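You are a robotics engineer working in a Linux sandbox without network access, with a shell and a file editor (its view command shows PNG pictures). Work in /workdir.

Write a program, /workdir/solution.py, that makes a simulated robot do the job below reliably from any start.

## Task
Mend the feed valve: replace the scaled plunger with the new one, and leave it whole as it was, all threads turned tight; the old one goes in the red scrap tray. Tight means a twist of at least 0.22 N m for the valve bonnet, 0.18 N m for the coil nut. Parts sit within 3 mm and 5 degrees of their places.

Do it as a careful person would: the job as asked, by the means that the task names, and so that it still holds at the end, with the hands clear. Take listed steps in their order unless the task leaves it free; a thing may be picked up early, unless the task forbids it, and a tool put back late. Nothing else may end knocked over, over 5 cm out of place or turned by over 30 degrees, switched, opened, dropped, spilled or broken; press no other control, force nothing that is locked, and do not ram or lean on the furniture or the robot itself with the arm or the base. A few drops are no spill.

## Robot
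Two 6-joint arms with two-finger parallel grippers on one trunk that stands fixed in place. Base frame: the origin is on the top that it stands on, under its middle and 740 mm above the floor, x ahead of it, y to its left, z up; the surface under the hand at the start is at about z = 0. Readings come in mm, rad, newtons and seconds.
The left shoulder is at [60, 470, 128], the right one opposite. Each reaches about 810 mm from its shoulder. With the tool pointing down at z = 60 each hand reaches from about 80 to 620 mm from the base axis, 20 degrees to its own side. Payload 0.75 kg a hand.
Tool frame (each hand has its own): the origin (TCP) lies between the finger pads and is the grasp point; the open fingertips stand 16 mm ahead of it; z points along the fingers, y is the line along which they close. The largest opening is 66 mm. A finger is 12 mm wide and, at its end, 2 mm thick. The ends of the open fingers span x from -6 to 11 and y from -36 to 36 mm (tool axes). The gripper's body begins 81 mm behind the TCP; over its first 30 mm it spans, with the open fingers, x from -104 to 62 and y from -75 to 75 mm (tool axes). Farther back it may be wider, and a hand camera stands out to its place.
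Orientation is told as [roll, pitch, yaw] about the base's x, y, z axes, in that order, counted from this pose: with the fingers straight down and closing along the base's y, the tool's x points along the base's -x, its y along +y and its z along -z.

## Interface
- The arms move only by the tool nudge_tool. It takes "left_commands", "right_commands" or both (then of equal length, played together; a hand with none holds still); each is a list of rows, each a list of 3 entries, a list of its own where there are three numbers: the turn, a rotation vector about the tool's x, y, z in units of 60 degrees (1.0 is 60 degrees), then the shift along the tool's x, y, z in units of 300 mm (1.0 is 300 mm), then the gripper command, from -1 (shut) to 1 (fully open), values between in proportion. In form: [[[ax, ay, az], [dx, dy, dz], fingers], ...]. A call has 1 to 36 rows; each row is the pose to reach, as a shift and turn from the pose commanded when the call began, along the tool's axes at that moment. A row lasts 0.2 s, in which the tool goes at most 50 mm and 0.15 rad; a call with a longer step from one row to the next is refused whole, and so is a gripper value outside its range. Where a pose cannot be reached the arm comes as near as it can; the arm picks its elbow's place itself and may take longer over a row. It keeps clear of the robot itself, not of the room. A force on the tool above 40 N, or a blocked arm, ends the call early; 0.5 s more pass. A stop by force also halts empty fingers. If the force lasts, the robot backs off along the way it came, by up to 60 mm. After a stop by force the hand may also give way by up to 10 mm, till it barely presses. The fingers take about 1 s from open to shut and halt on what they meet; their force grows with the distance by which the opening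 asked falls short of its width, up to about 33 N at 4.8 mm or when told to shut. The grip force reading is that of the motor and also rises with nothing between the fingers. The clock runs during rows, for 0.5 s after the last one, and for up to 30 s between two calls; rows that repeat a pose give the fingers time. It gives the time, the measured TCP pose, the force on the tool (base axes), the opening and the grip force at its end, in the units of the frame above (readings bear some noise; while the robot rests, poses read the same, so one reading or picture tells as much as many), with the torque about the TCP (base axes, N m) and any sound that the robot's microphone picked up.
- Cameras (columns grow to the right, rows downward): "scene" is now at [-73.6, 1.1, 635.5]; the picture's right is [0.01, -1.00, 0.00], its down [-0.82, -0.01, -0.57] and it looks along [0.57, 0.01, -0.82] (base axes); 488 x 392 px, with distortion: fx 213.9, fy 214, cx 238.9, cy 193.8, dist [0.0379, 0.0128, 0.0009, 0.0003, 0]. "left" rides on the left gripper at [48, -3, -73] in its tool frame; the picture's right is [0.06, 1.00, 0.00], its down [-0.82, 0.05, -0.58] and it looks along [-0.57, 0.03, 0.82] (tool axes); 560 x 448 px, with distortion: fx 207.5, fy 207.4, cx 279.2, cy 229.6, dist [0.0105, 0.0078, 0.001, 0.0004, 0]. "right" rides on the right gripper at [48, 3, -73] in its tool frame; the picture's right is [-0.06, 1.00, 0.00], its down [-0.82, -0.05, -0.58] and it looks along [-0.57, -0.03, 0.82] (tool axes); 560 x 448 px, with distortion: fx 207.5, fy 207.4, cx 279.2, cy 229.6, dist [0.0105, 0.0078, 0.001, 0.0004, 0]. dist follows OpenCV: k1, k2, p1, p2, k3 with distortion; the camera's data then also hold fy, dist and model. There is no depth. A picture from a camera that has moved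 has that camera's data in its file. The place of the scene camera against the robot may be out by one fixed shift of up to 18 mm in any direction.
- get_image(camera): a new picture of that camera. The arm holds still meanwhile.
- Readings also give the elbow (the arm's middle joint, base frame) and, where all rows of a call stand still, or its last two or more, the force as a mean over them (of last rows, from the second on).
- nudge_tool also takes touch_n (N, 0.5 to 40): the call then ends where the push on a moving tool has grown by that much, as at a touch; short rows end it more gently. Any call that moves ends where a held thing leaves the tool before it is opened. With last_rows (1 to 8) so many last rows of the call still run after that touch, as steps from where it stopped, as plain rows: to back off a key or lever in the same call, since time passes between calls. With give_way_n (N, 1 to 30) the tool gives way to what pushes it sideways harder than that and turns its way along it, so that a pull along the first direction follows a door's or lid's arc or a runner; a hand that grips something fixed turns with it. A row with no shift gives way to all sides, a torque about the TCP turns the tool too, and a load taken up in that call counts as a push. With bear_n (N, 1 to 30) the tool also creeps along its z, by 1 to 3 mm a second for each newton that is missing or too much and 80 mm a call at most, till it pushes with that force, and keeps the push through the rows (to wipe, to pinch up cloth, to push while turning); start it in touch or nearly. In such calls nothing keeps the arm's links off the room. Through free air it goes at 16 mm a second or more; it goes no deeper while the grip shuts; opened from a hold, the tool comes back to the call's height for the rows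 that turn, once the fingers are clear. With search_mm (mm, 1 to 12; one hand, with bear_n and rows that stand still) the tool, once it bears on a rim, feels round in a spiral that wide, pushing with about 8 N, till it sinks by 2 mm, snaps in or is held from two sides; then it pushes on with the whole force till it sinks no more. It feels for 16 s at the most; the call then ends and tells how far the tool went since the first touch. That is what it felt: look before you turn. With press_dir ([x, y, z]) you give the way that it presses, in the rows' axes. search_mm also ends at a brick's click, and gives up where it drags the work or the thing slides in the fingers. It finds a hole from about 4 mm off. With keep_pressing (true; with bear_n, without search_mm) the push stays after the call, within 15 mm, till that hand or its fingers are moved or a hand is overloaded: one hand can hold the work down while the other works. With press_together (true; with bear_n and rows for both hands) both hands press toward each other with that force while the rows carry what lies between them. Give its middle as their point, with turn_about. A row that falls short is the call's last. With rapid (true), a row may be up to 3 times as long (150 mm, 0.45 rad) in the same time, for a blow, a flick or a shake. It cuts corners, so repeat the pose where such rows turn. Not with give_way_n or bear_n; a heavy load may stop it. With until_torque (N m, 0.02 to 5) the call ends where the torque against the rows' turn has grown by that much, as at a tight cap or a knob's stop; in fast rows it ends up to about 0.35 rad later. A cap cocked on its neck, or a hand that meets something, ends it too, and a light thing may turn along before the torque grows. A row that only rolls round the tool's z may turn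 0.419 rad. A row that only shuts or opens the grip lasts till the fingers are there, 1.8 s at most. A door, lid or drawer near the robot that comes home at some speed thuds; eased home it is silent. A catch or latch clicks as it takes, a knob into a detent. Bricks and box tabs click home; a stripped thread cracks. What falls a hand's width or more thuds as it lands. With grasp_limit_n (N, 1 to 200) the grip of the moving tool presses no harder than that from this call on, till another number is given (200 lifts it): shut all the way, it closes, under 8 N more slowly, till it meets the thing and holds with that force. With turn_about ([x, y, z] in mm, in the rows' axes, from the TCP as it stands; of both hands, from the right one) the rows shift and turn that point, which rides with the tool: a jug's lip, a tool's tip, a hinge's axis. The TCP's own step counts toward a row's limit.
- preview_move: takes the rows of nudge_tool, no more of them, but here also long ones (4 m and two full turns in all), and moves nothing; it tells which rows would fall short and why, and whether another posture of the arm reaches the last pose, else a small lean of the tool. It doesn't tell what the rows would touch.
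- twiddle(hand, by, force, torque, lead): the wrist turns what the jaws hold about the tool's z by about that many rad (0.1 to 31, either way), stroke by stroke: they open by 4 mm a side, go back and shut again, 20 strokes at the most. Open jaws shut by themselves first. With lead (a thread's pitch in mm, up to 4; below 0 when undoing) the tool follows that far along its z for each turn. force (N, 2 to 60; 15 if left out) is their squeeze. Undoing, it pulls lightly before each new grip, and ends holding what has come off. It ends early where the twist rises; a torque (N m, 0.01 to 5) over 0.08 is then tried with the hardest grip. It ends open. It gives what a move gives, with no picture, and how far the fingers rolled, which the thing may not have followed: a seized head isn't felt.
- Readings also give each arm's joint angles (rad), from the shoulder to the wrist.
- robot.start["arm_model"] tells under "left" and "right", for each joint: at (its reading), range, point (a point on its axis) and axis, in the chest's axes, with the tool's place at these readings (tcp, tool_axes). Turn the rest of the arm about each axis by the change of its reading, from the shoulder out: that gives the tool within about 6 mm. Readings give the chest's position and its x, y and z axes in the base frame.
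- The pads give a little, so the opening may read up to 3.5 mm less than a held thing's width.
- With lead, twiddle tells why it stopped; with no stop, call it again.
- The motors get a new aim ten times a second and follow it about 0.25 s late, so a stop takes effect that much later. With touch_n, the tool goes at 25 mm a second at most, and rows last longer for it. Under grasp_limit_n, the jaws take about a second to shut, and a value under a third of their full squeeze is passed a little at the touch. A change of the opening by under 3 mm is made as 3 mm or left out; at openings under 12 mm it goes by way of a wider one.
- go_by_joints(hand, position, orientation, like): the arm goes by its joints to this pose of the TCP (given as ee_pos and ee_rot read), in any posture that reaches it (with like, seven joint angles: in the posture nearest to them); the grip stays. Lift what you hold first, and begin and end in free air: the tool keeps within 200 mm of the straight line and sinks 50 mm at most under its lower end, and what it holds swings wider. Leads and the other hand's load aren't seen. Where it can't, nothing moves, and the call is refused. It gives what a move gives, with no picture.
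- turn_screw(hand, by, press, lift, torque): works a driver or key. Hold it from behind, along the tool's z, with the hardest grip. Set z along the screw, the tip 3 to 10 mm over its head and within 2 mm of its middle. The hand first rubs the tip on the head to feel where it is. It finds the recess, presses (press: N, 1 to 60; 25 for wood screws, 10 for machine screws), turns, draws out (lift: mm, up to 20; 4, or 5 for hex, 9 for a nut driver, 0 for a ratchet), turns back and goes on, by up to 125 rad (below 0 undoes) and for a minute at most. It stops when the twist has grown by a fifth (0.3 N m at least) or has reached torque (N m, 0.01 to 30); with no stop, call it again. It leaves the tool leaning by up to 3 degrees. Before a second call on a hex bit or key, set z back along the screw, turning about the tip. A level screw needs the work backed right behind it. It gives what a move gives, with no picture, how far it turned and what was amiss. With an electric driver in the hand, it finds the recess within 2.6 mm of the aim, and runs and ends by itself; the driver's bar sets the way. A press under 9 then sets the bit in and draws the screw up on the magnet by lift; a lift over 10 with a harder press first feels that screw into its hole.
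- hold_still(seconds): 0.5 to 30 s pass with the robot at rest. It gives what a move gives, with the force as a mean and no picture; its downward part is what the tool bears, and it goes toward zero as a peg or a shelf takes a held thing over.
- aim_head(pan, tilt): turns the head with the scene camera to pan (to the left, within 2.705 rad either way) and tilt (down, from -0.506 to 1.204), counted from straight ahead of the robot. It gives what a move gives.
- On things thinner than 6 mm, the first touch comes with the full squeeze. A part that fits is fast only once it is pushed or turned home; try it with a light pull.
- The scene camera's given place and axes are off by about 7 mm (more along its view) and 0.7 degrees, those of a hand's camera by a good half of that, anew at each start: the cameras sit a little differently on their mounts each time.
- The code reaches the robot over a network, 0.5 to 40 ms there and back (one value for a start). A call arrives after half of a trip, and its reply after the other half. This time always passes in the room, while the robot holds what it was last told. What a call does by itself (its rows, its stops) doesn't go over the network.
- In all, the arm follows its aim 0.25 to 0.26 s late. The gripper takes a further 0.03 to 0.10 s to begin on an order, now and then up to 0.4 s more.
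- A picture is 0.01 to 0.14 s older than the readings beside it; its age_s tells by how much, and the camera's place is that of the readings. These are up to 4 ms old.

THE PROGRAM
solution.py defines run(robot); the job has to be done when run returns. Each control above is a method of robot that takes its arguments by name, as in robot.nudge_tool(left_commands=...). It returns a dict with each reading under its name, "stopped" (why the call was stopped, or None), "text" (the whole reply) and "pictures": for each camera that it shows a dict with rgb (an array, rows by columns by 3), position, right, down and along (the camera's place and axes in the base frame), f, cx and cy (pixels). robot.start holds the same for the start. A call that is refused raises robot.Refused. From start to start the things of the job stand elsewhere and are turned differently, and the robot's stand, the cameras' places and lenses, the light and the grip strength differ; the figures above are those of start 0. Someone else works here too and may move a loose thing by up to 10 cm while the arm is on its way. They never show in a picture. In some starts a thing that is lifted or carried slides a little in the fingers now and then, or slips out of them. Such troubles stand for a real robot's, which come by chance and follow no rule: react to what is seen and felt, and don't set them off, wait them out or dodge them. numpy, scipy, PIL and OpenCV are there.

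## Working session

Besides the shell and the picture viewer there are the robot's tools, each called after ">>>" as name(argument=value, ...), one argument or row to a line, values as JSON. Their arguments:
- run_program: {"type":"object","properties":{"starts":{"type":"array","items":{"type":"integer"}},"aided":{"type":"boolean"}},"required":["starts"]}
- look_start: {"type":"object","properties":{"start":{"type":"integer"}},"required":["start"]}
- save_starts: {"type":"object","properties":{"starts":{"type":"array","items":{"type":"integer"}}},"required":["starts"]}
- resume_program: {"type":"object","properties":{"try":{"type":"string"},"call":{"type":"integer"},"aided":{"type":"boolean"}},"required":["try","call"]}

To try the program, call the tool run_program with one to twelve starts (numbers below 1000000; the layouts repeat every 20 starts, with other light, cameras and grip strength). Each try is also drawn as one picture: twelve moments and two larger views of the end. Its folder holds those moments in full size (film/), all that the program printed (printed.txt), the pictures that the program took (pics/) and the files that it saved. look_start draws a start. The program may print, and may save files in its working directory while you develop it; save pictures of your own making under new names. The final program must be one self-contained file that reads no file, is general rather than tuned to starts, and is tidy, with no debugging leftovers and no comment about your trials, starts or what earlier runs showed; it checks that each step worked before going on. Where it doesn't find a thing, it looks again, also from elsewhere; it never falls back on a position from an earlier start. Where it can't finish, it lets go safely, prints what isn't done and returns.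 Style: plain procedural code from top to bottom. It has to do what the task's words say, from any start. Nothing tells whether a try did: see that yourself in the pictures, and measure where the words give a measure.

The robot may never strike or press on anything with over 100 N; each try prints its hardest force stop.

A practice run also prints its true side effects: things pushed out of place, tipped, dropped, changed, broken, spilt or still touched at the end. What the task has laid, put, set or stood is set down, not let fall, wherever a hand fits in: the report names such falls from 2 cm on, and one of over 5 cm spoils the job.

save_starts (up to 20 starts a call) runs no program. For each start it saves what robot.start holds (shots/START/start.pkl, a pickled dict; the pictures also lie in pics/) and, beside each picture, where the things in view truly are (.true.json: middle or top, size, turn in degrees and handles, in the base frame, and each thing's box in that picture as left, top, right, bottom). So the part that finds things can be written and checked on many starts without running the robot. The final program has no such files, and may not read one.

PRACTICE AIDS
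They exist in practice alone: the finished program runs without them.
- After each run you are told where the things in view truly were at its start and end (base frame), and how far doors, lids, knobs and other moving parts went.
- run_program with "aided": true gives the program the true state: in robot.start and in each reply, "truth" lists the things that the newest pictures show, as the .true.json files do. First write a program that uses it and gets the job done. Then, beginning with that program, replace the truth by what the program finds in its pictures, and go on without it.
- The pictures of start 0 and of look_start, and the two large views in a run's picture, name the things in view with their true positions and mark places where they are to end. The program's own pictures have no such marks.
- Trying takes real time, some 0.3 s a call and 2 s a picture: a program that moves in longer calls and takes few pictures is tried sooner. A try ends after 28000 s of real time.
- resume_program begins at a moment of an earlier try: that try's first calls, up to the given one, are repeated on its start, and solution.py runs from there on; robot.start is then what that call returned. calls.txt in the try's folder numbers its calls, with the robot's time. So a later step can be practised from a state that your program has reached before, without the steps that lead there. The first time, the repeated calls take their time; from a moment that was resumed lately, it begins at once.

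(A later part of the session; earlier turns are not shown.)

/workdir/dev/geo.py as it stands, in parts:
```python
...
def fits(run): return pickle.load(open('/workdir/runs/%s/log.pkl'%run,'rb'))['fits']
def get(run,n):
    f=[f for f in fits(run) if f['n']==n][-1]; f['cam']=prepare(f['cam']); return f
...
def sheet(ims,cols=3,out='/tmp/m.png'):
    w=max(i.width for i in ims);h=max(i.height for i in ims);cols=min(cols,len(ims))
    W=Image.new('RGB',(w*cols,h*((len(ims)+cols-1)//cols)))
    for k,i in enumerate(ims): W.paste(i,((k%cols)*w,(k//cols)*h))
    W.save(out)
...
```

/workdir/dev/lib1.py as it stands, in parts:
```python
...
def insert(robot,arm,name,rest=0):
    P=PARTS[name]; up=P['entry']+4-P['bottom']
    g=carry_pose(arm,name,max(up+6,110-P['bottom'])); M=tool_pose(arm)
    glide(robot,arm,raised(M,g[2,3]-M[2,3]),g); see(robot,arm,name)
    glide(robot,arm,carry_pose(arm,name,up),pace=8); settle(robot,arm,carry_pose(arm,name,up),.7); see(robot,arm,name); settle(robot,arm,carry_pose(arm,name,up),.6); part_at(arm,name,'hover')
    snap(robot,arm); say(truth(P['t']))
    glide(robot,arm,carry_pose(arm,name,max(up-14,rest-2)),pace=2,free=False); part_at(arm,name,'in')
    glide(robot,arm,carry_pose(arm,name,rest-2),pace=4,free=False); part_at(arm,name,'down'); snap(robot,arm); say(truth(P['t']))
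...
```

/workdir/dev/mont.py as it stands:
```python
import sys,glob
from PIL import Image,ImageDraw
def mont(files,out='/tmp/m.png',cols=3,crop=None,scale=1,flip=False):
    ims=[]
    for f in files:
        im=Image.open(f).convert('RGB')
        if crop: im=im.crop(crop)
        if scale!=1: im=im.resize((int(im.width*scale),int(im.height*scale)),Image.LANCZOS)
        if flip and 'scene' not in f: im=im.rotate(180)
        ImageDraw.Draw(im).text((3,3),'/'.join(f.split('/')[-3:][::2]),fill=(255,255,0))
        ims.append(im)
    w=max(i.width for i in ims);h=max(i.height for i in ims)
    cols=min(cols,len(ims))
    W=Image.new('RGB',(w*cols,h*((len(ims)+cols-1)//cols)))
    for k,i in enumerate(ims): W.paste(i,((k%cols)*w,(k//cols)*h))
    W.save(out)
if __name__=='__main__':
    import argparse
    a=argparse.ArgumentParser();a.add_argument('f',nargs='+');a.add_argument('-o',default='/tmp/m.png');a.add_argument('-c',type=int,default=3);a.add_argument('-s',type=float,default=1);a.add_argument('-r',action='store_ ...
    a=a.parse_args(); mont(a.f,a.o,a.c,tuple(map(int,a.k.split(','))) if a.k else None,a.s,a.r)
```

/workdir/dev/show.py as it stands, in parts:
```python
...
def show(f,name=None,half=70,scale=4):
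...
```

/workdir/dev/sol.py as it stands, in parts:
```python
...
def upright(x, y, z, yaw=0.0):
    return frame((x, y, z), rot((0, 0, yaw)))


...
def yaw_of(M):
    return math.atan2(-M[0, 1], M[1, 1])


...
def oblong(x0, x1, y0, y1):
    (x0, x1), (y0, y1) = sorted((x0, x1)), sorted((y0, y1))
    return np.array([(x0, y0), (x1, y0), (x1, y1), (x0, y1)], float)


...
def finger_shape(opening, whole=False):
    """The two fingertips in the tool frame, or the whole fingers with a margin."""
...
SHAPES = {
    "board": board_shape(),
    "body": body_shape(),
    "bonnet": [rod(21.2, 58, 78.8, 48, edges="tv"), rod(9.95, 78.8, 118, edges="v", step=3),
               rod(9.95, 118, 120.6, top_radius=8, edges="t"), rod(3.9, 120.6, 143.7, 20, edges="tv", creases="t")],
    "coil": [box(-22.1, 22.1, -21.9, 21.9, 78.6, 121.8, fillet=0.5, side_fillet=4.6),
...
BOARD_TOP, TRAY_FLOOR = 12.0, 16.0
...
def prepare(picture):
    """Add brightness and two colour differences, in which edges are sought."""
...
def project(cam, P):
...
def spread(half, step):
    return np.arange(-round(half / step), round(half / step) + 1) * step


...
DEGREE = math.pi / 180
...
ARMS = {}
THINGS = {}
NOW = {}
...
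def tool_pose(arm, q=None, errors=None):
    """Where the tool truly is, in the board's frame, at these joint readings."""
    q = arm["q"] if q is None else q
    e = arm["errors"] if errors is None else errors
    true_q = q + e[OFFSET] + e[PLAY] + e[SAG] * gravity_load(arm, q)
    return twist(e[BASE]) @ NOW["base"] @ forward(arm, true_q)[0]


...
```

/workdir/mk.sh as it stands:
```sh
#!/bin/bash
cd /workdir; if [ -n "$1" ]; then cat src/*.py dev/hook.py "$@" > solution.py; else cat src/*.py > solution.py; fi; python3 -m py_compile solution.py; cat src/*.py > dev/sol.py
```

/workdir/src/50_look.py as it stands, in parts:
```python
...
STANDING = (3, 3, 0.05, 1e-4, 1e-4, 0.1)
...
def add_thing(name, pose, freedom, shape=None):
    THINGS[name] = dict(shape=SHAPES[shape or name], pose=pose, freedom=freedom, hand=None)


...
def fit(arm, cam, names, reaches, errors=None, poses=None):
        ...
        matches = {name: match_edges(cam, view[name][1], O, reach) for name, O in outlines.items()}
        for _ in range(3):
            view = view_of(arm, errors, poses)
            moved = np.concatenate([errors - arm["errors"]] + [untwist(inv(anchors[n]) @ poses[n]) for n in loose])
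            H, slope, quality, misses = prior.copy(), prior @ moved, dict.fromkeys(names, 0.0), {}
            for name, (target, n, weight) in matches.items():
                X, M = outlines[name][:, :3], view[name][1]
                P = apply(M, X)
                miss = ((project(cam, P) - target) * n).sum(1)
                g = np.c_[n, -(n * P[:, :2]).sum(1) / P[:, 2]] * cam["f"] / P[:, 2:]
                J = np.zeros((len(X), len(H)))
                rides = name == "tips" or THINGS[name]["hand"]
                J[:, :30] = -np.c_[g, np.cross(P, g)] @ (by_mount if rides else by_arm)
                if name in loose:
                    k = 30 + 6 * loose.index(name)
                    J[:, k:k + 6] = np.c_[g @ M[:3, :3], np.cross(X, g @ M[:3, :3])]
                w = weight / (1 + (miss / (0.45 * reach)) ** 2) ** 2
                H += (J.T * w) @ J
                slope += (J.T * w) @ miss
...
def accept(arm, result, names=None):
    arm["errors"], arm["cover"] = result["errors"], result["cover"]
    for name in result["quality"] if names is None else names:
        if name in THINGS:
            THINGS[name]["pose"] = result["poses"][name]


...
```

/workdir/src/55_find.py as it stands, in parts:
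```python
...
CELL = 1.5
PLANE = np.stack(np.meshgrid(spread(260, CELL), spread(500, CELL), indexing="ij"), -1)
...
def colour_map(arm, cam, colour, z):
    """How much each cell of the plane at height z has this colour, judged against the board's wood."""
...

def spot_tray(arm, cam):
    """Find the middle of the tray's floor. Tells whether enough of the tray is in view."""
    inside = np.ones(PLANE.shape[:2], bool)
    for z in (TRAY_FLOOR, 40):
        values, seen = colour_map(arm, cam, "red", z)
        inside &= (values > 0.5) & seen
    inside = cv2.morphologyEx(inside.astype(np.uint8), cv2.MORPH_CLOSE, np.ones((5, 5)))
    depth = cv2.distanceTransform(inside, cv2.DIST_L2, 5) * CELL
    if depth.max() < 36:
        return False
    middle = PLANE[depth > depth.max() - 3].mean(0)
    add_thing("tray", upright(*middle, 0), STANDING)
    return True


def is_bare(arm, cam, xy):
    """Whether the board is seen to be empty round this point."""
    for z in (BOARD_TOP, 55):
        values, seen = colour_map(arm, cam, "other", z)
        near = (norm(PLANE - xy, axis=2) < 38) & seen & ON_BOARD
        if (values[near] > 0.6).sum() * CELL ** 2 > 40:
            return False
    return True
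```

>>> run_program(
  starts=[4,8,18,7],
)

```text
start 4: the program ran to its end; ended at 332 s after 213 calls; force stops 0; side effects: scaled plunger is still touched; picture: runs/025_start4/film.png
truly, at the start (base frame, mm): new plunger middle [265.0, -200.0, 38.0], turned -66.0 degrees; valve coil middle [360.0, 30.0, 101.0], turned -90.0 degrees; coil washer middle [355.0, 30.0, 126.0], turned -90.0 degrees; valve bonnet middle [355.0, 30.0, 102.0], turned -90.0 degrees; coil nut middle [355.0, 30.0, 137.0], turned -90.0 degrees; red scrap tray top [405.0, 240.0, 16.0], turned -180.0 degrees; feed valve body middle [355.0, 30.0, 43.0], turned -90.0 degrees; red scrap tray middle [405.0, 240.0, 26.0], turned -90.0 degrees; valve kit board middle [355.0, 30.0, 14.0], turned -90.0 degrees; valve leaflet middle [647.0, 264.0, 133.0], turned -90.0 degrees; red plug middle [224.0, 488.0, 7.0], turned -90.0 degrees; red lead middle [381.0, 500.0, 3.0]; red plug middle [224.0, 512.0, 7.0], turned -90.0 degrees
truly, at the end (base frame, mm): new plunger middle [265.0, -200.0, 38.0], turned -66.0 degrees; valve coil middle [301.0, 344.0, 34.0], turned -90.0 degrees; coil washer middle [296.0, 256.0, 16.0], turned -90.0 degrees; valve bonnet middle [385.0, 374.0, 56.0], turned 11.0 degrees; coil nut middle [293.0, 166.0, 19.0], turned 118.0 degrees; scaled plunger middle [398.0, 218.0, 137.0], turned -33.0 degrees; red scrap tray top [405.0, 240.0, 16.0], turned 180.0 degrees; red scrap tray middle [405.0, 240.0, 26.0], turned -90.0 degrees; feed valve body middle [355.0, 31.0, 43.0], turned -90.0 degrees; valve kit board middle [355.0, 30.0, 14.0], turned -90.0 degrees; valve leaflet middle [647.0, 264.0, 133.0], turned -90.0 degrees; blue work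 t-shirt middle [358.0, -508.0, 48.0], its own corners (two of the hem, then the upper outer ends) [[349.0, -415.0, 9.0], [377.0, -519.0, 6.0], [228.0, -428.0, 16.0], [417.0, -439.0, 5.0]], the middle of its top edge [325.0, -617.0, 9.0], 12% lying open; red lead middle [381.0, 500.0, 3.0]; white laundry tote middle [335.0, -516.0, 38.0], turned -180.0 degrees; red plug middle [224.0, 488.0, 7.0], turned -90.0 degrees; yellow lead middle [381.0, 548.0, 3.0]
Traceback (most recent call last):
  File "solution.py", line 1452, in run
    try: main(_Rec(robot))
         ~~~~^^^^^^^^^^^^^
  File "solution.py", line 1475, in main
    try: mend(robot)
         ~~~~^^^^^^^
  File "solution.py", line 1409, in mend
    scrap(robot, left)
    ~~~~~^^^^^^^^^^^^^
  File "solution.py", line 1461, in g
    r=f(*a,**k)
  File "solution.py", line 1276, in scrap
    raise Failed("the tray does not stay in its place")
<run_path>.Failed: the tray does not stay in its place

start 8: the program ran to its end; ended at 331 s after 215 calls; force stops 0; side effects: scaled plunger is still touched; picture: runs/025_start8/film.png
truly, at the start (base frame, mm): new plunger middle [291.0, -53.0, 38.0], turned 60.0 degrees; valve coil middle [360.0, -70.0, 101.0], turned -90.0 degrees; coil washer middle [355.0, -70.0, 126.0], turned -90.0 degrees; valve bonnet middle [355.0, -70.0, 102.0], turned -90.0 degrees; coil nut middle [355.0, -70.0, 137.0], turned -90.0 degrees; red scrap tray top [405.0, 140.0, 16.0], turned -180.0 degrees; feed valve body middle [355.0, -70.0, 43.0], turned -90.0 degrees; valve kit board middle [355.0, -70.0, 14.0], turned -90.0 degrees; red scrap tray middle [405.0, 140.0, 26.0], turned -90.0 degrees; valve leaflet middle [637.0, 145.0, 133.0], turned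 -90.0 degrees; red plug middle [224.0, 388.0, 7.0], turned -90.0 degrees
truly, at the end (base frame, mm): new plunger middle [291.0, -53.0, 38.0], turned 60.0 degrees; valve coil middle [270.0, -204.0, 34.0], turned -90.0 degrees; coil washer middle [476.0, -204.0, 16.0], turned -89.0 degrees; valve bonnet middle [433.0, -280.0, 56.0], turned 21.0 degrees; coil nut middle [384.0, -204.0, 19.0], turned 126.0 degrees; scaled plunger middle [384.0, 259.0, 164.0], turned -35.0 degrees; red scrap tray top [405.0, 140.0, 16.0], turned -180.0 degrees; red scrap tray middle [405.0, 140.0, 26.0], turned -90.0 degrees; red lead middle [381.0, 400.0, 3.0]; yellow lead middle [381.0, 448.0, 3.0]; red plug middle [224.0, 388.0, 7.0], turned -90.0 degrees; valve leaflet middle [637.0, 145.0, 133.0], turned -90.0 degrees; red plug middle [224.0, 412.0, 7.0], turned -90.0 degrees; green lead middle [381.0, 494.0, 3.0]; yellow plug middle [224.0, 435.0, 7.0], turned -90.0 degrees; yellow plug middle [224.0, 459.0, 7.0], turned -90.0 degrees
Traceback (most recent call last):
  File "solution.py", line 1452, in run
    try: main(_Rec(robot))
         ~~~~^^^^^^^^^^^^^
  File "solution.py", line 1475, in main
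    try: mend(robot)
         ~~~~^^^^^^^
  File "solution.py", line 1409, in mend
    scrap(robot, left)
    ~~~~~^^^^^^^^^^^^^
  File "solution.py", line 1461, in g
    r=f(*a,**k)
  File "solution.py", line 1276, in scrap
    raise Failed("the tray does not stay in its place")
<run_path>.Failed: the tray does not stay in its place

start 18: the program ran to its end; ended at 333 s after 214 calls; force stops 0; side effects: scaled plunger is still touched; picture: runs/025_start18/film.png
truly, at the start (base frame, mm): new plunger middle [326.0, -185.0, 38.0], turned -114.0 degrees; valve coil middle [359.0, 80.0, 101.0], turned -90.0 degrees; coil washer middle [355.0, 80.0, 126.0], turned -90.0 degrees; valve bonnet middle [355.0, 80.0, 102.0], turned -90.0 degrees; coil nut middle [355.0, 80.0, 137.0], turned -90.0 degrees; red scrap tray top [405.0, 290.0, 16.0], turned -180.0 degrees; feed valve body middle [355.0, 80.0, 43.0], turned -90.0 degrees; red scrap tray middle [405.0, 290.0, 26.0], turned -90.0 degrees; valve kit board middle [355.0, 80.0, 14.0], turned -90.0 degrees; valve leaflet middle [637.0, 295.0, 133.0], turned -90.0 degrees; red plug middle [224.0, 538.0, 7.0], turned -90.0 degrees
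truly, at the end (base frame, mm): new plunger middle [326.0, -185.0, 38.0], turned -114.0 degrees; valve coil middle [331.0, 394.0, 34.0], turned -90.0 degrees; coil washer middle [295.0, 305.0, 16.0], turned -78.0 degrees; valve bonnet middle [415.0, 425.0, 56.0], turned 16.0 degrees; coil nut middle [295.0, 214.0, 19.0], turned 125.0 degrees; scaled plunger middle [400.0, 270.0, 165.0], turned -90.0 degrees; red scrap tray top [405.0, 290.0, 16.0], turned -180.0 degrees; red scrap tray middle [405.0, 290.0, 26.0], turned -90.0 degrees; feed valve body middle [356.0, 80.0, 43.0], turned -90.0 degrees; valve leaflet middle [637.0, 295.0, 133.0], turned -90.0 degrees; valve kit board middle [355.0, 80.0, 14.0], turned -90.0 degrees; blue work t-shirt middle [358.0, -458.0, 48.0], its own corners (two of the hem, then the upper outer ends) [[349.0, -365.0, 9.0], [377.0, -468.0, 6.0], [228.0, -377.0, 16.0], [417.0, -389.0, 5.0]], the middle of its top edge [326.0, -567.0, 9.0], 12% lying open; white laundry tote middle [335.0, -466.0, 38.0], turned -180.0 degrees; red lead middle [381.0, 551.0, 3.0]; red plug middle [224.0, 538.0, 7.0], turned -90.0 degrees; yellow lead middle [381.0, 598.0, 3.0]
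Traceback (most recent call last):
  File "solution.py", line 1452, in run
    try: main(_Rec(robot))
         ~~~~^^^^^^^^^^^^^
  File "solution.py", line 1475, in main
    try: mend(robot)
         ~~~~^^^^^^^
  File "solution.py", line 1409, in mend
    scrap(robot, left)
    ~~~~~^^^^^^^^^^^^^
  File "solution.py", line 1461, in g
    r=f(*a,**k)
  File "solution.py", line 1276, in scrap
    raise Failed("the tray does not stay in its place")
<run_path>.Failed: the tray does not stay in its place

start 7: the program ran to its end; ended at 271 s after 167 calls; force stops 0; side effects: none; picture: runs/025_start7/film.png
truly, at the start (base frame, mm): new plunger middle [261.0, -77.0, 38.0], turned -177.0 degrees; valve coil middle [360.0, -20.0, 101.0], turned -90.0 degrees; coil washer middle [355.0, -20.0, 126.0], turned -90.0 degrees; valve bonnet middle [355.0, -20.0, 102.0], turned -90.0 degrees; coil nut middle [355.0, -20.0, 137.0], turned -90.0 degrees; red scrap tray top [405.0, 190.0, 16.0], turned -180.0 degrees; feed valve body middle [355.0, -20.0, 43.0], turned -90.0 degrees; valve kit board middle [355.0, -20.0, 14.0], turned -90.0 degrees; red scrap tray middle [405.0, 190.0, 26.0], turned -90.0 degrees; valve leaflet middle [637.0, 195.0, 133.0], turned -90.0 degrees
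truly, at the end (base frame, mm): new plunger middle [261.0, -77.0, 38.0], turned -177.0 degrees; valve coil middle [254.0, -185.0, 34.0], turned -90.0 degrees; coil washer middle [476.0, -156.0, 16.0], turned -93.0 degrees; valve bonnet middle [354.0, -20.0, 108.0], turned 8.0 degrees; coil nut middle [383.0, -157.0, 19.0], turned 131.0 degrees; red scrap tray top [405.0, 190.0, 16.0], turned -180.0 degrees; feed valve body middle [355.0, -21.0, 43.0], turned -90.0 degrees; valve kit board middle [355.0, -20.0, 14.0], turned -90.0 degrees; red scrap tray middle [405.0, 190.0, 26.0], turned -90.0 degrees; red plug middle [224.0, 438.0, 7.0], turned -90.0 degrees; red plug middle [224.0, 462.0, 7.0], turned -90.0 degrees; yellow plug middle [224.0, 485.0, 7.0], turned -90.0 degrees; yellow plug middle [224.0, 509.0, 7.0], turned -90.0 degrees; red lead middle [381.0, 450.0, 3.0]; green plug middle [224.0, 532.0, 7.0], turned -90.0 degrees; valve leaflet middle [637.0, 195.0, 133.0], turned -90.0 degrees
Traceback (most recent call last):
  File "solution.py", line 1452, in run
    try: main(_Rec(robot))
         ~~~~^^^^^^^^^^^^^
  File "solution.py", line 1475, in main
    try: mend(robot)
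         ~~~~^^^^^^^
  File "solution.py", line 1403, in mend
    take_off(robot, arm, name)
    ~~~~~~~~^^^^^^^^^^^^^^^^^^
  File "solution.py", line 1461, in g
    r=f(*a,**k)
  File "solution.py", line 1260, in take_off
    unscrew(robot, arm, name)
    ~~~~~~~^^^^^^^^^^^^^^^^^^
  File "solution.py", line 1461, in g
    r=f(*a,**k)
  File "solution.py", line 1232, in unscrew
    height = look_at_thread(robot, arm, name, height)
  File "solution.py", line 1218, in look_at_thread
    raise Failed(f"the {name} is not seen on the valve")
<run_path>.Failed: the bonnet is not seen on the valve
```

```bash
cd /workdir && for s in 4 8 18; do tail -14 runs/025_start$s/trace.txt | cut -c1-170; echo; done; tail -5 runs/025_start7/trace.txt; ls runs/025_start4/pics | tail -5
```

```text
[190] inspect l+bonnet bonnet = True boa 0.94 bon 0.52 at [ 30.7 343.4  27.5] tilt [ 0.2 -0.2] inhand [-1.4  0.1 -1.6]
[194] > take_off l old plunger
[197] inspect l old plunger = True boa 0.63 bod 0.67 old 0.86 at [-0.7  1.  59. ] tilt [-0.4  0.5]
[200] inspect l old plunger = True boa 0.67 bod 0.61 old 0.67 at [-0.9  1.3 59.7] tilt [-0.4  0.7]
[201] take_hold l old plunger = True 12.6
[202] inspect l+old plunger old plunger = True boa 0.63 bod 0.67 old 0.61 at [-0.7  2.  59.4] tilt [-0.1  0.7] inhand [4.3 0.2 1.2]
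[205] inspect l+old plunger old plunger = True boa 0.66 bod 0.63 old 0.58 at [-0.3  0.5 84.6] tilt [0.4 0.3] inhand [ 4.1 -0.   1.3]
[205] > scrap l+old plunger
[207] spot_tray l+old plunger = True [ 39.44 230.23]
[209] spot_tray l+old plunger = False [ 39.44 230.23]
[209] > search l+old plunger tray
[211] take_bearings l+old plunger = True boa 0.81 bod 0.70
[211] spot_tray l+old plunger = True [ 42.26 187.4 ]
[213] spot_tray l+old plunger = True [ 40.18 232.89]

[203] take_bearings l+old plunger = True boa 0.89 bod 0.76
[203] spot_tray l+old plunger = False [ 40.27 191.67]
[205] take_bearings l+old plunger = True boa 0.94
[205] spot_tray l+old plunger = True [ 60.7  200.72]
[207] spot_tray l+old plunger = False [ 60.7  200.72]
[207] > search l+old plunger tray
[209] take_bearings l+old plunger = True boa 0.88 bod 0.71
[209] spot_tray l+old plunger = False [ 60.7  200.72]
[211] take_bearings l+old plunger = True boa 1.00
[211] spot_tray l+old plunger = False [ 60.7  200.72]
[213] take_bearings l+old plunger = True boa 1.00
[213] spot_tray l+old plunger = False [ 60.7  200.72]
[215] take_bearings l+old plunger = True boa 0.97
[215] spot_tray l+old plunger = True [ 46.19 205.27]

[191] inspect l+bonnet bonnet = True boa 1.00 bon 0.73 at [ 59.3 344.7  26.1] tilt [-0.1  0.1] inhand [ 0.2  0.2 -0.2]
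[195] > take_off l old plunger
[198] inspect l old plunger = True boa 0.66 bod 0.77 old 0.85 at [ 0.  -0.3 58.7] tilt [-0.3 -0. ]
[200] inspect l old plunger = True boa 0.66 bod 0.75 old 0.75 at [-0.6 -0.5 59.3] tilt [-0.7  0.2]
[202] take_hold l old plunger = True 12.6
[203] inspect l+old plunger old plunger = True boa 0.67 bod 0.73 old 0.56 at [-0.5  0.2 59.2] tilt [-0.9  0.3] inhand [3.3 0.2 0.7]
[206] inspect l+old plunger old plunger = True boa 0.73 bod 0.78 old 0.60 at [ 0.6 -0.8 83.4] tilt [-0.3 -0.3] inhand [3.4 0.2 0.6]
[206] > scrap l+old plunger
[208] spot_tray l+old plunger = True [ 39.27 234.27]
[210] spot_tray l+old plunger = True [ 36.31 189.03]
[212] spot_tray l+old plunger = False [ 36.31 189.03]
[212] > search l+old plunger tray
[214] take_bearings l+old plunger = True boa 0.84 bod 0.68
[214] spot_tray l+old plunger = True [ 39.38 227.78]

[138] > take_off r bonnet
[141] inspect r bonnet = True boa 0.66 bod 0.76 bon 0.80 at [-0.2 -0.2 57.4] tilt [-0.1 -0. ]
[143] inspect r bonnet = True boa 0.62 bod 0.72 bon 0.69 at [-1.1 -0.3 58.9] tilt [-0. -0.]
[144] > unscrew r bonnet
[167] inspect r bonnet = False boa 0.67 bod 0.68 bon 0.50 at [-0.3 -0.5 64. ] tilt [ 0. -0.]
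245_left.png
247_left.json
247_left.png
249_left.json
249_left.png
```

```bash
cd /workdir && ls runs/025_start4/pics | tail -12 | grep png; python3 dev/mont.py $(ls runs/025_start4/pics/*left.png | tail -4) $(ls runs/025_start8/pics/*left.png | tail -2) -c 3 -r
```

```text
237_left.png
241_left.png
243_left.png
245_left.png
247_left.png
249_left.png
```

View /tmp/m.png

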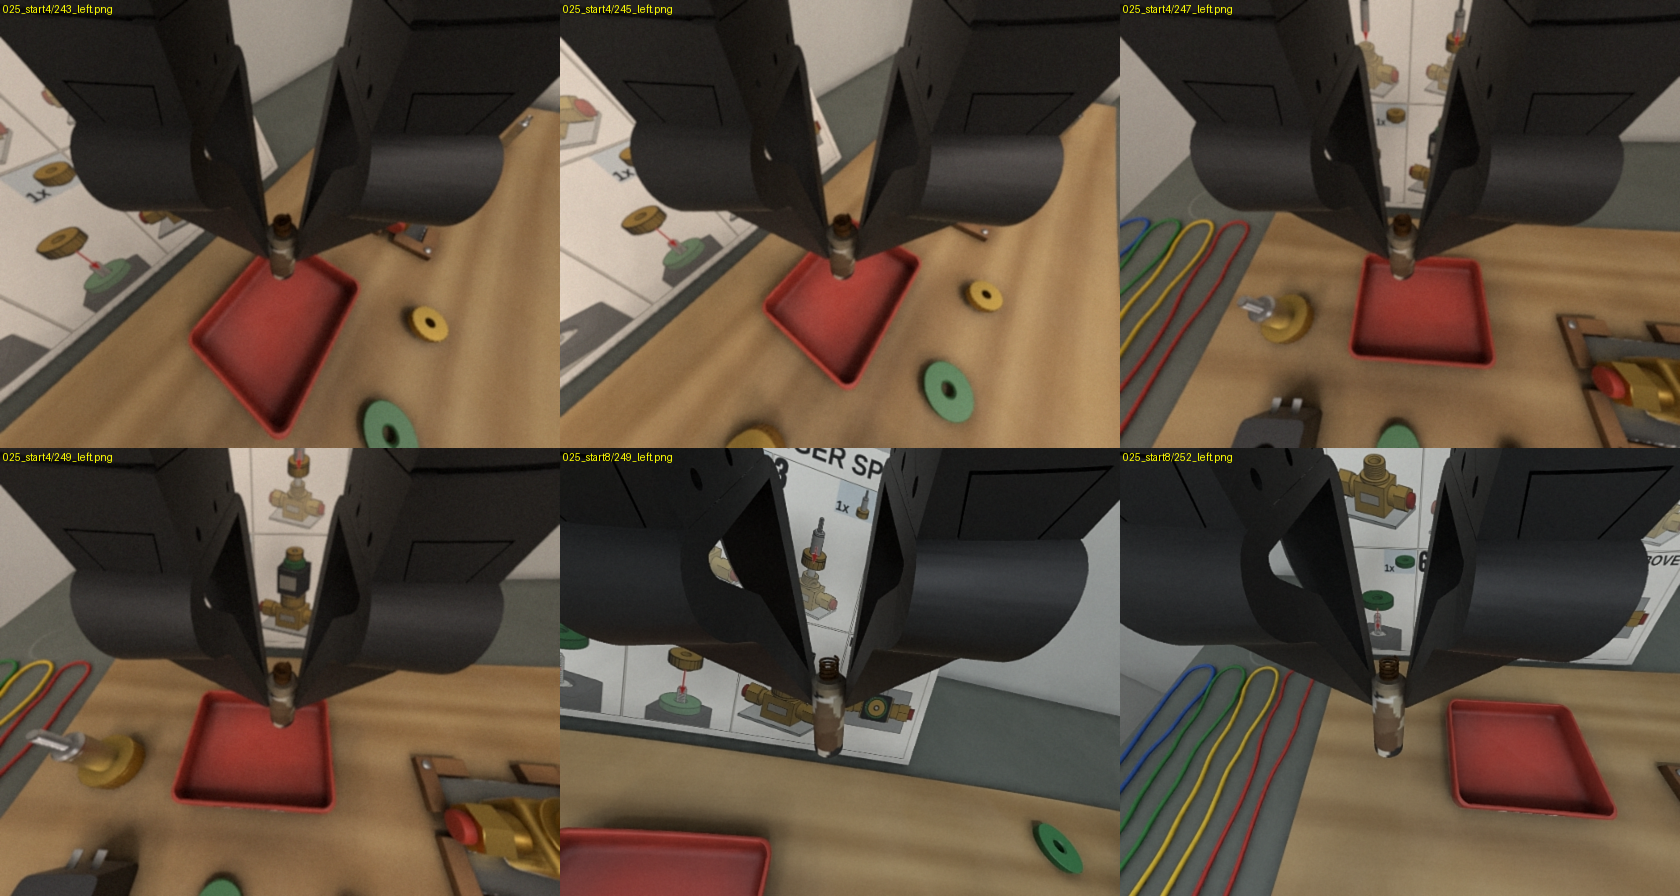

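```bash
cd /workdir && python3 - <<'E'
import sys; sys.path.insert(0,'dev')
from show import *
ims=[]
for run,ns in (('025_start7',(143,167)),('025_start4',(190,)),('022_start0',None)):
    F=fits(run)
    if ns is None:
        print([(f['n'],round(f['quality']['bonnet'],2)) for f in F if list(f['quality'])[-1]=='bonnet']); ns=[f['n'] for f in F if list(f['quality'])[-1]=='bonnet'][-6::2]
    for n in ns:
        f=[f for f in F if f['n']==n][-1]; ims+=show(f,'bonnet',80,2.6)
sheet(ims,4)
E
```

```text
[(141, 0.79), (143, 0.67), (170, 0.61), (174, 0.49), (177, 0.58), (181, 0.51), (235, 0.66), (237, 0.55), (240, 0.53), (242, 0.65), (245, 0.72), (251, 0.6), (304, 0.69), (306, 0.76)]
```

View /tmp/m.png

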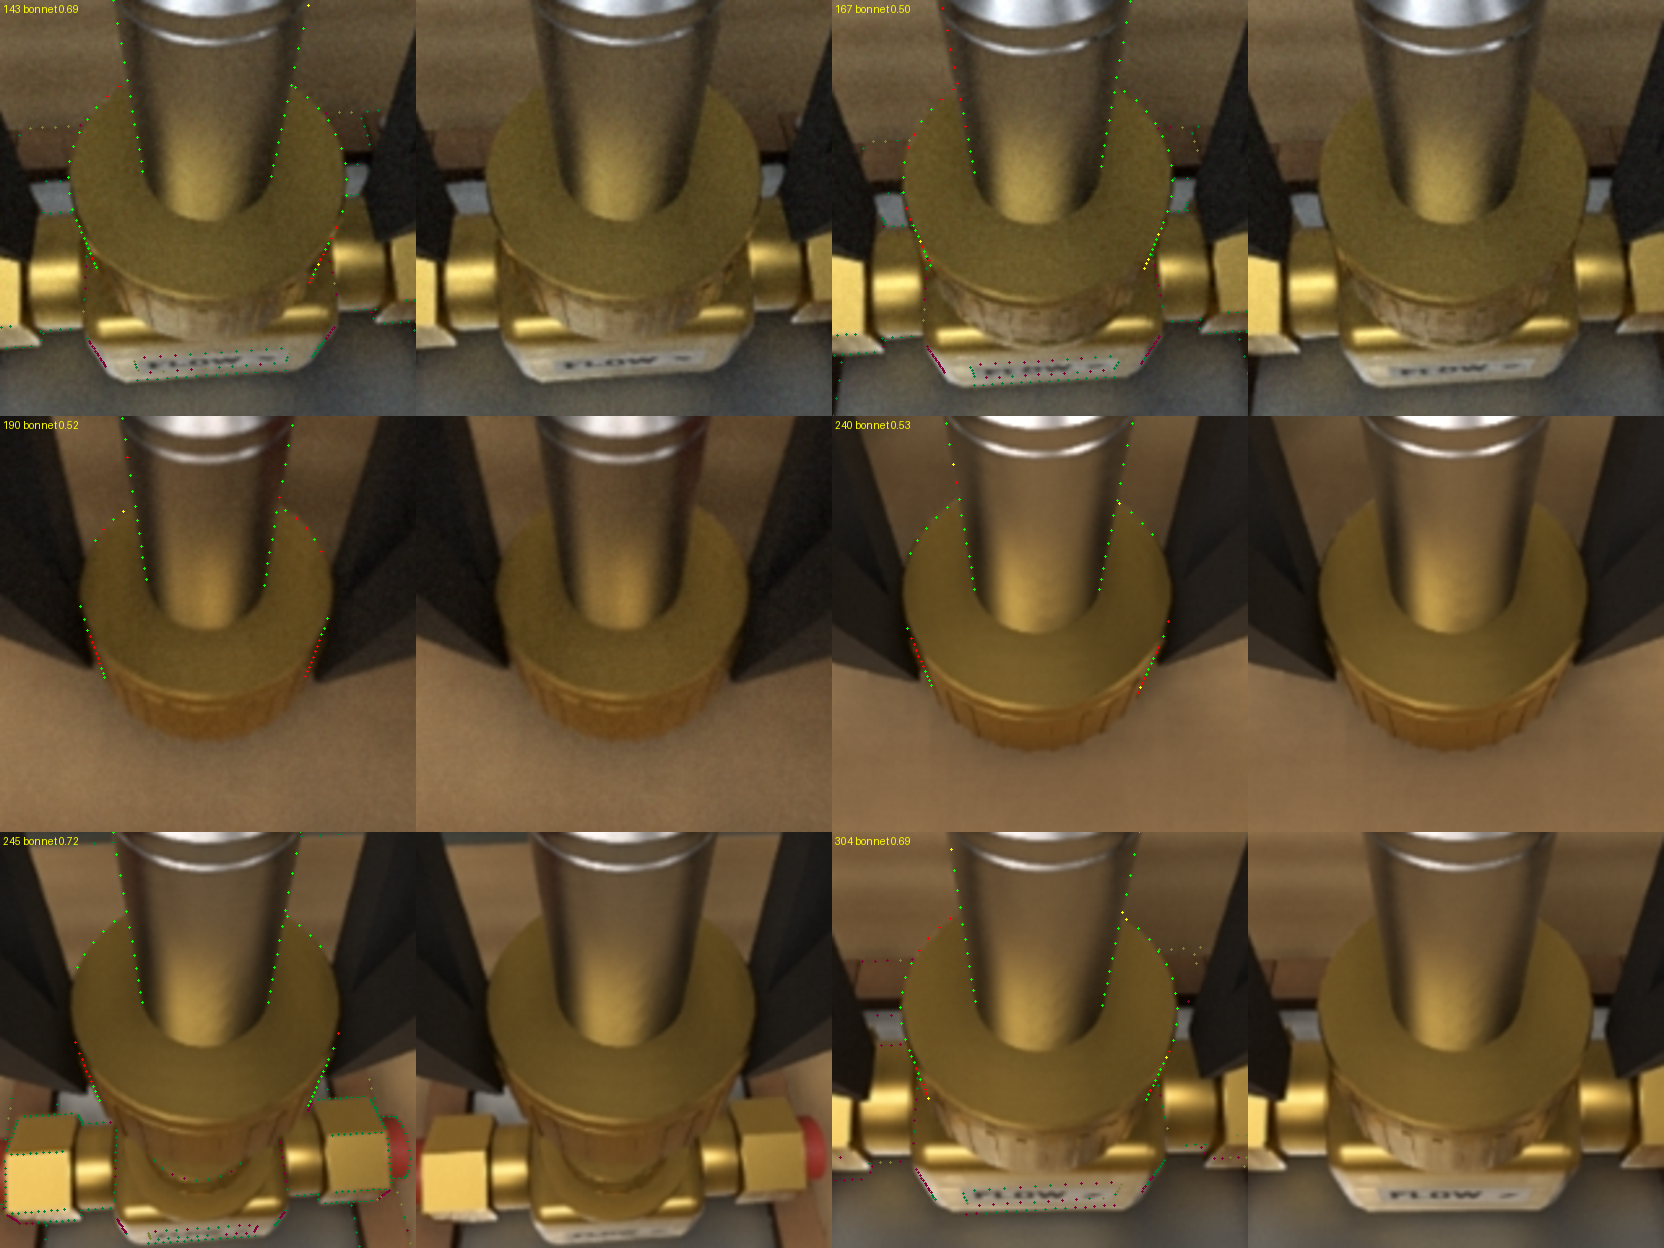

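```bash
cd /workdir && python3 - <<'E'
p='src/50_look.py'; s=open(p).read()
s=s.replace('''                miss = ((project(cam, P) - target) * n).sum(1)
                g = np.c_[n, -(n * P[:, :2]).sum(1) / P[:, 2]] * cam["f"] / P[:, 2:]
''','''                slack = np.maximum(1, 125 / P[:, 2])
                miss = ((project(cam, P) - target) * n).sum(1) / slack
                g = np.c_[n, -(n * P[:, :2]).sum(1) / P[:, 2]] * (cam["f"] / P[:, 2] / slack)[:, None]
''')
open(p,'w').write(s)
p='src/55_find.py'; s=open(p).read()
a=s.index('def spot_tray'); b=s.index('def is_bare')
s=s[:a]+'''def spot_tray(arm, cam):
    """Find the tray as a red oblong. Tells whether enough of it is in view."""
    (low, low_seen), (high, high_seen) = (colour_map(arm, cam, "red", z) for z in (TRAY_FLOOR, 38))
    outside = (low < 0.5) & low_seen | (high < 0.5) & high_seen
    votes = (low_seen & high_seen & ~outside).astype(np.float32) - outside
    x, y = np.meshgrid(spread(96, CELL), spread(96, CELL), indexing="ij")
    best = (0.0, None)
    for yaw in spread(90, 6) * DEGREE:
        beyond = np.maximum(abs(x * math.cos(yaw) + y * math.sin(yaw)) - 48,
                            abs(y * math.cos(yaw) - x * math.sin(yaw)) - 63)
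        scores = cv2.filter2D(votes, -1, (beyond < 0) / (beyond < 0).sum(), borderType=cv2.BORDER_CONSTANT)
        if scores.max() > best[0]:
            best = scores.max(), upright(*PLANE[scores > scores.max() - 0.01].mean(0), 0, yaw)
    if best[0] < 0.6:
        return False
    add_thing("tray", best[1], STANDING)
    return True


'''+s[b:]
s=s.replace('''        beyond = np.maximum(abs(x * math.cos(yaw) + y * math.sin(yaw)) - 48,
                            abs(y * math.cos(yaw) - x * math.sin(yaw)) - 63)
        scores = cv2.filter2D(votes, -1, (beyond < 0) / (beyond < 0).sum(), borderType=cv2.BORDER_CONSTANT)
''','''        c, s = math.cos(yaw), math.sin(yaw)
        floor = (abs(x * c + y * s) < 48) & (abs(y * c - x * s) < 63)
        scores = cv2.filter2D(votes, -1, floor / floor.sum(), borderType=cv2.BORDER_CONSTANT)
''')
open(p,'w').write(s)
E
./mk.sh dev/full.py
cat > dev/replay.py <<'E'
"""restore the program's state as it was at a logged fit"""
import sys,copy; sys.path.insert(0,'/workdir/dev')
from show import *
def restore(f):
    sol.THINGS.clear(); sol.ARMS.clear()
    for k,v in f['things'].items(): sol.THINGS[k]=dict(copy.deepcopy(v),shape=sol.SHAPES[k])
    arm=copy.deepcopy(f['arm']); sol.ARMS[arm['hand']]=arm; sol.NOW['base']=f['base']
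    sol.NOW['fingers'],sol.NOW['tips']=finger_shape(arm['width'],whole=True),finger_shape(arm['width'])
    cam=prepare({k:v for k,v in f['cam'].items() if k not in('tints','free','wood')}); return arm,cam
E
python3 - <<'E'
import sys,time; sys.path.insert(0,'/workdir/dev')
from replay import *
for run in ('025_start4','025_start8','025_start18','025_start7'):
    for f in fits(run):
        if f['hand']=='left' and (f['arm']['holds']=='old plunger' or 18<f['n']<25):
            arm,cam=restore(f); sol.accept(arm,dict(errors=f['errors'],cover=arm['cover'],quality={},poses={}))
            t=time.time(); ok=spot_tray(arm,cam); P=sol.THINGS.get('tray',{}).get('pose')
            print(run,f['n'],tool_pose(arm)[:3,3].round(),ok,ok and (P[:2,3].round(),round(yaw_of(P)*57.3)),'%.2f'%(time.time()-t))
E
```

```text
025_start4 19 [-40.  90. 181.] False False 0.70
025_start4 21 [-12.  -1. 186.] False False 0.66
025_start4 23 [ 50. 200. 180.] True (array([ 50., 210.]), 0) 0.67
025_start4 202 [  1.  -1. 101.] False False 0.68
025_start4 205 [  2.  -3. 127.] False False 0.67
025_start4 211 [ 49. 230. 179.] True (array([ 48., 210.]), 0) 0.65
025_start8 194 [  2.  -3. 103.] False False 0.66
025_start8 197 [  4.  -6. 127.] False False 0.67
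025_start8 203 [ 50. 192. 180.] True (array([ 48., 211.]), 0) 0.63
025_start8 205 [110. 252. 180.] True (array([ 53., 211.]), 0) 0.64
025_start8 209 [ 71. 201. 181.] True (array([ 49., 211.]), 0) 0.64
025_start8 211 [130. 260. 182.] False False 0.61
025_start8 213 [130. 139. 177.] False False 0.67
025_start8 215 [ 41. 330. 179.] True (array([ 48., 209.]), 0) 0.65
025_start18 19 [-40. 129. 201.] True (array([ 35., 194.]), -6) 0.66
025_start18 19 [-17. 142. 203.] True (array([ 51., 208.]), 0) 0.66
025_start18 21 [-64.  21. 201.] False False 0.65
025_start18 23 [-40.  90. 181.] False False 0.66
025_start18 203 [  2.   0. 100.] False False 0.63
025_start18 206 [  4.  -1. 124.] False False 0.64
025_start18 214 [ 47. 190. 181.] True (array([ 48., 210.]), 0) 0.66
```

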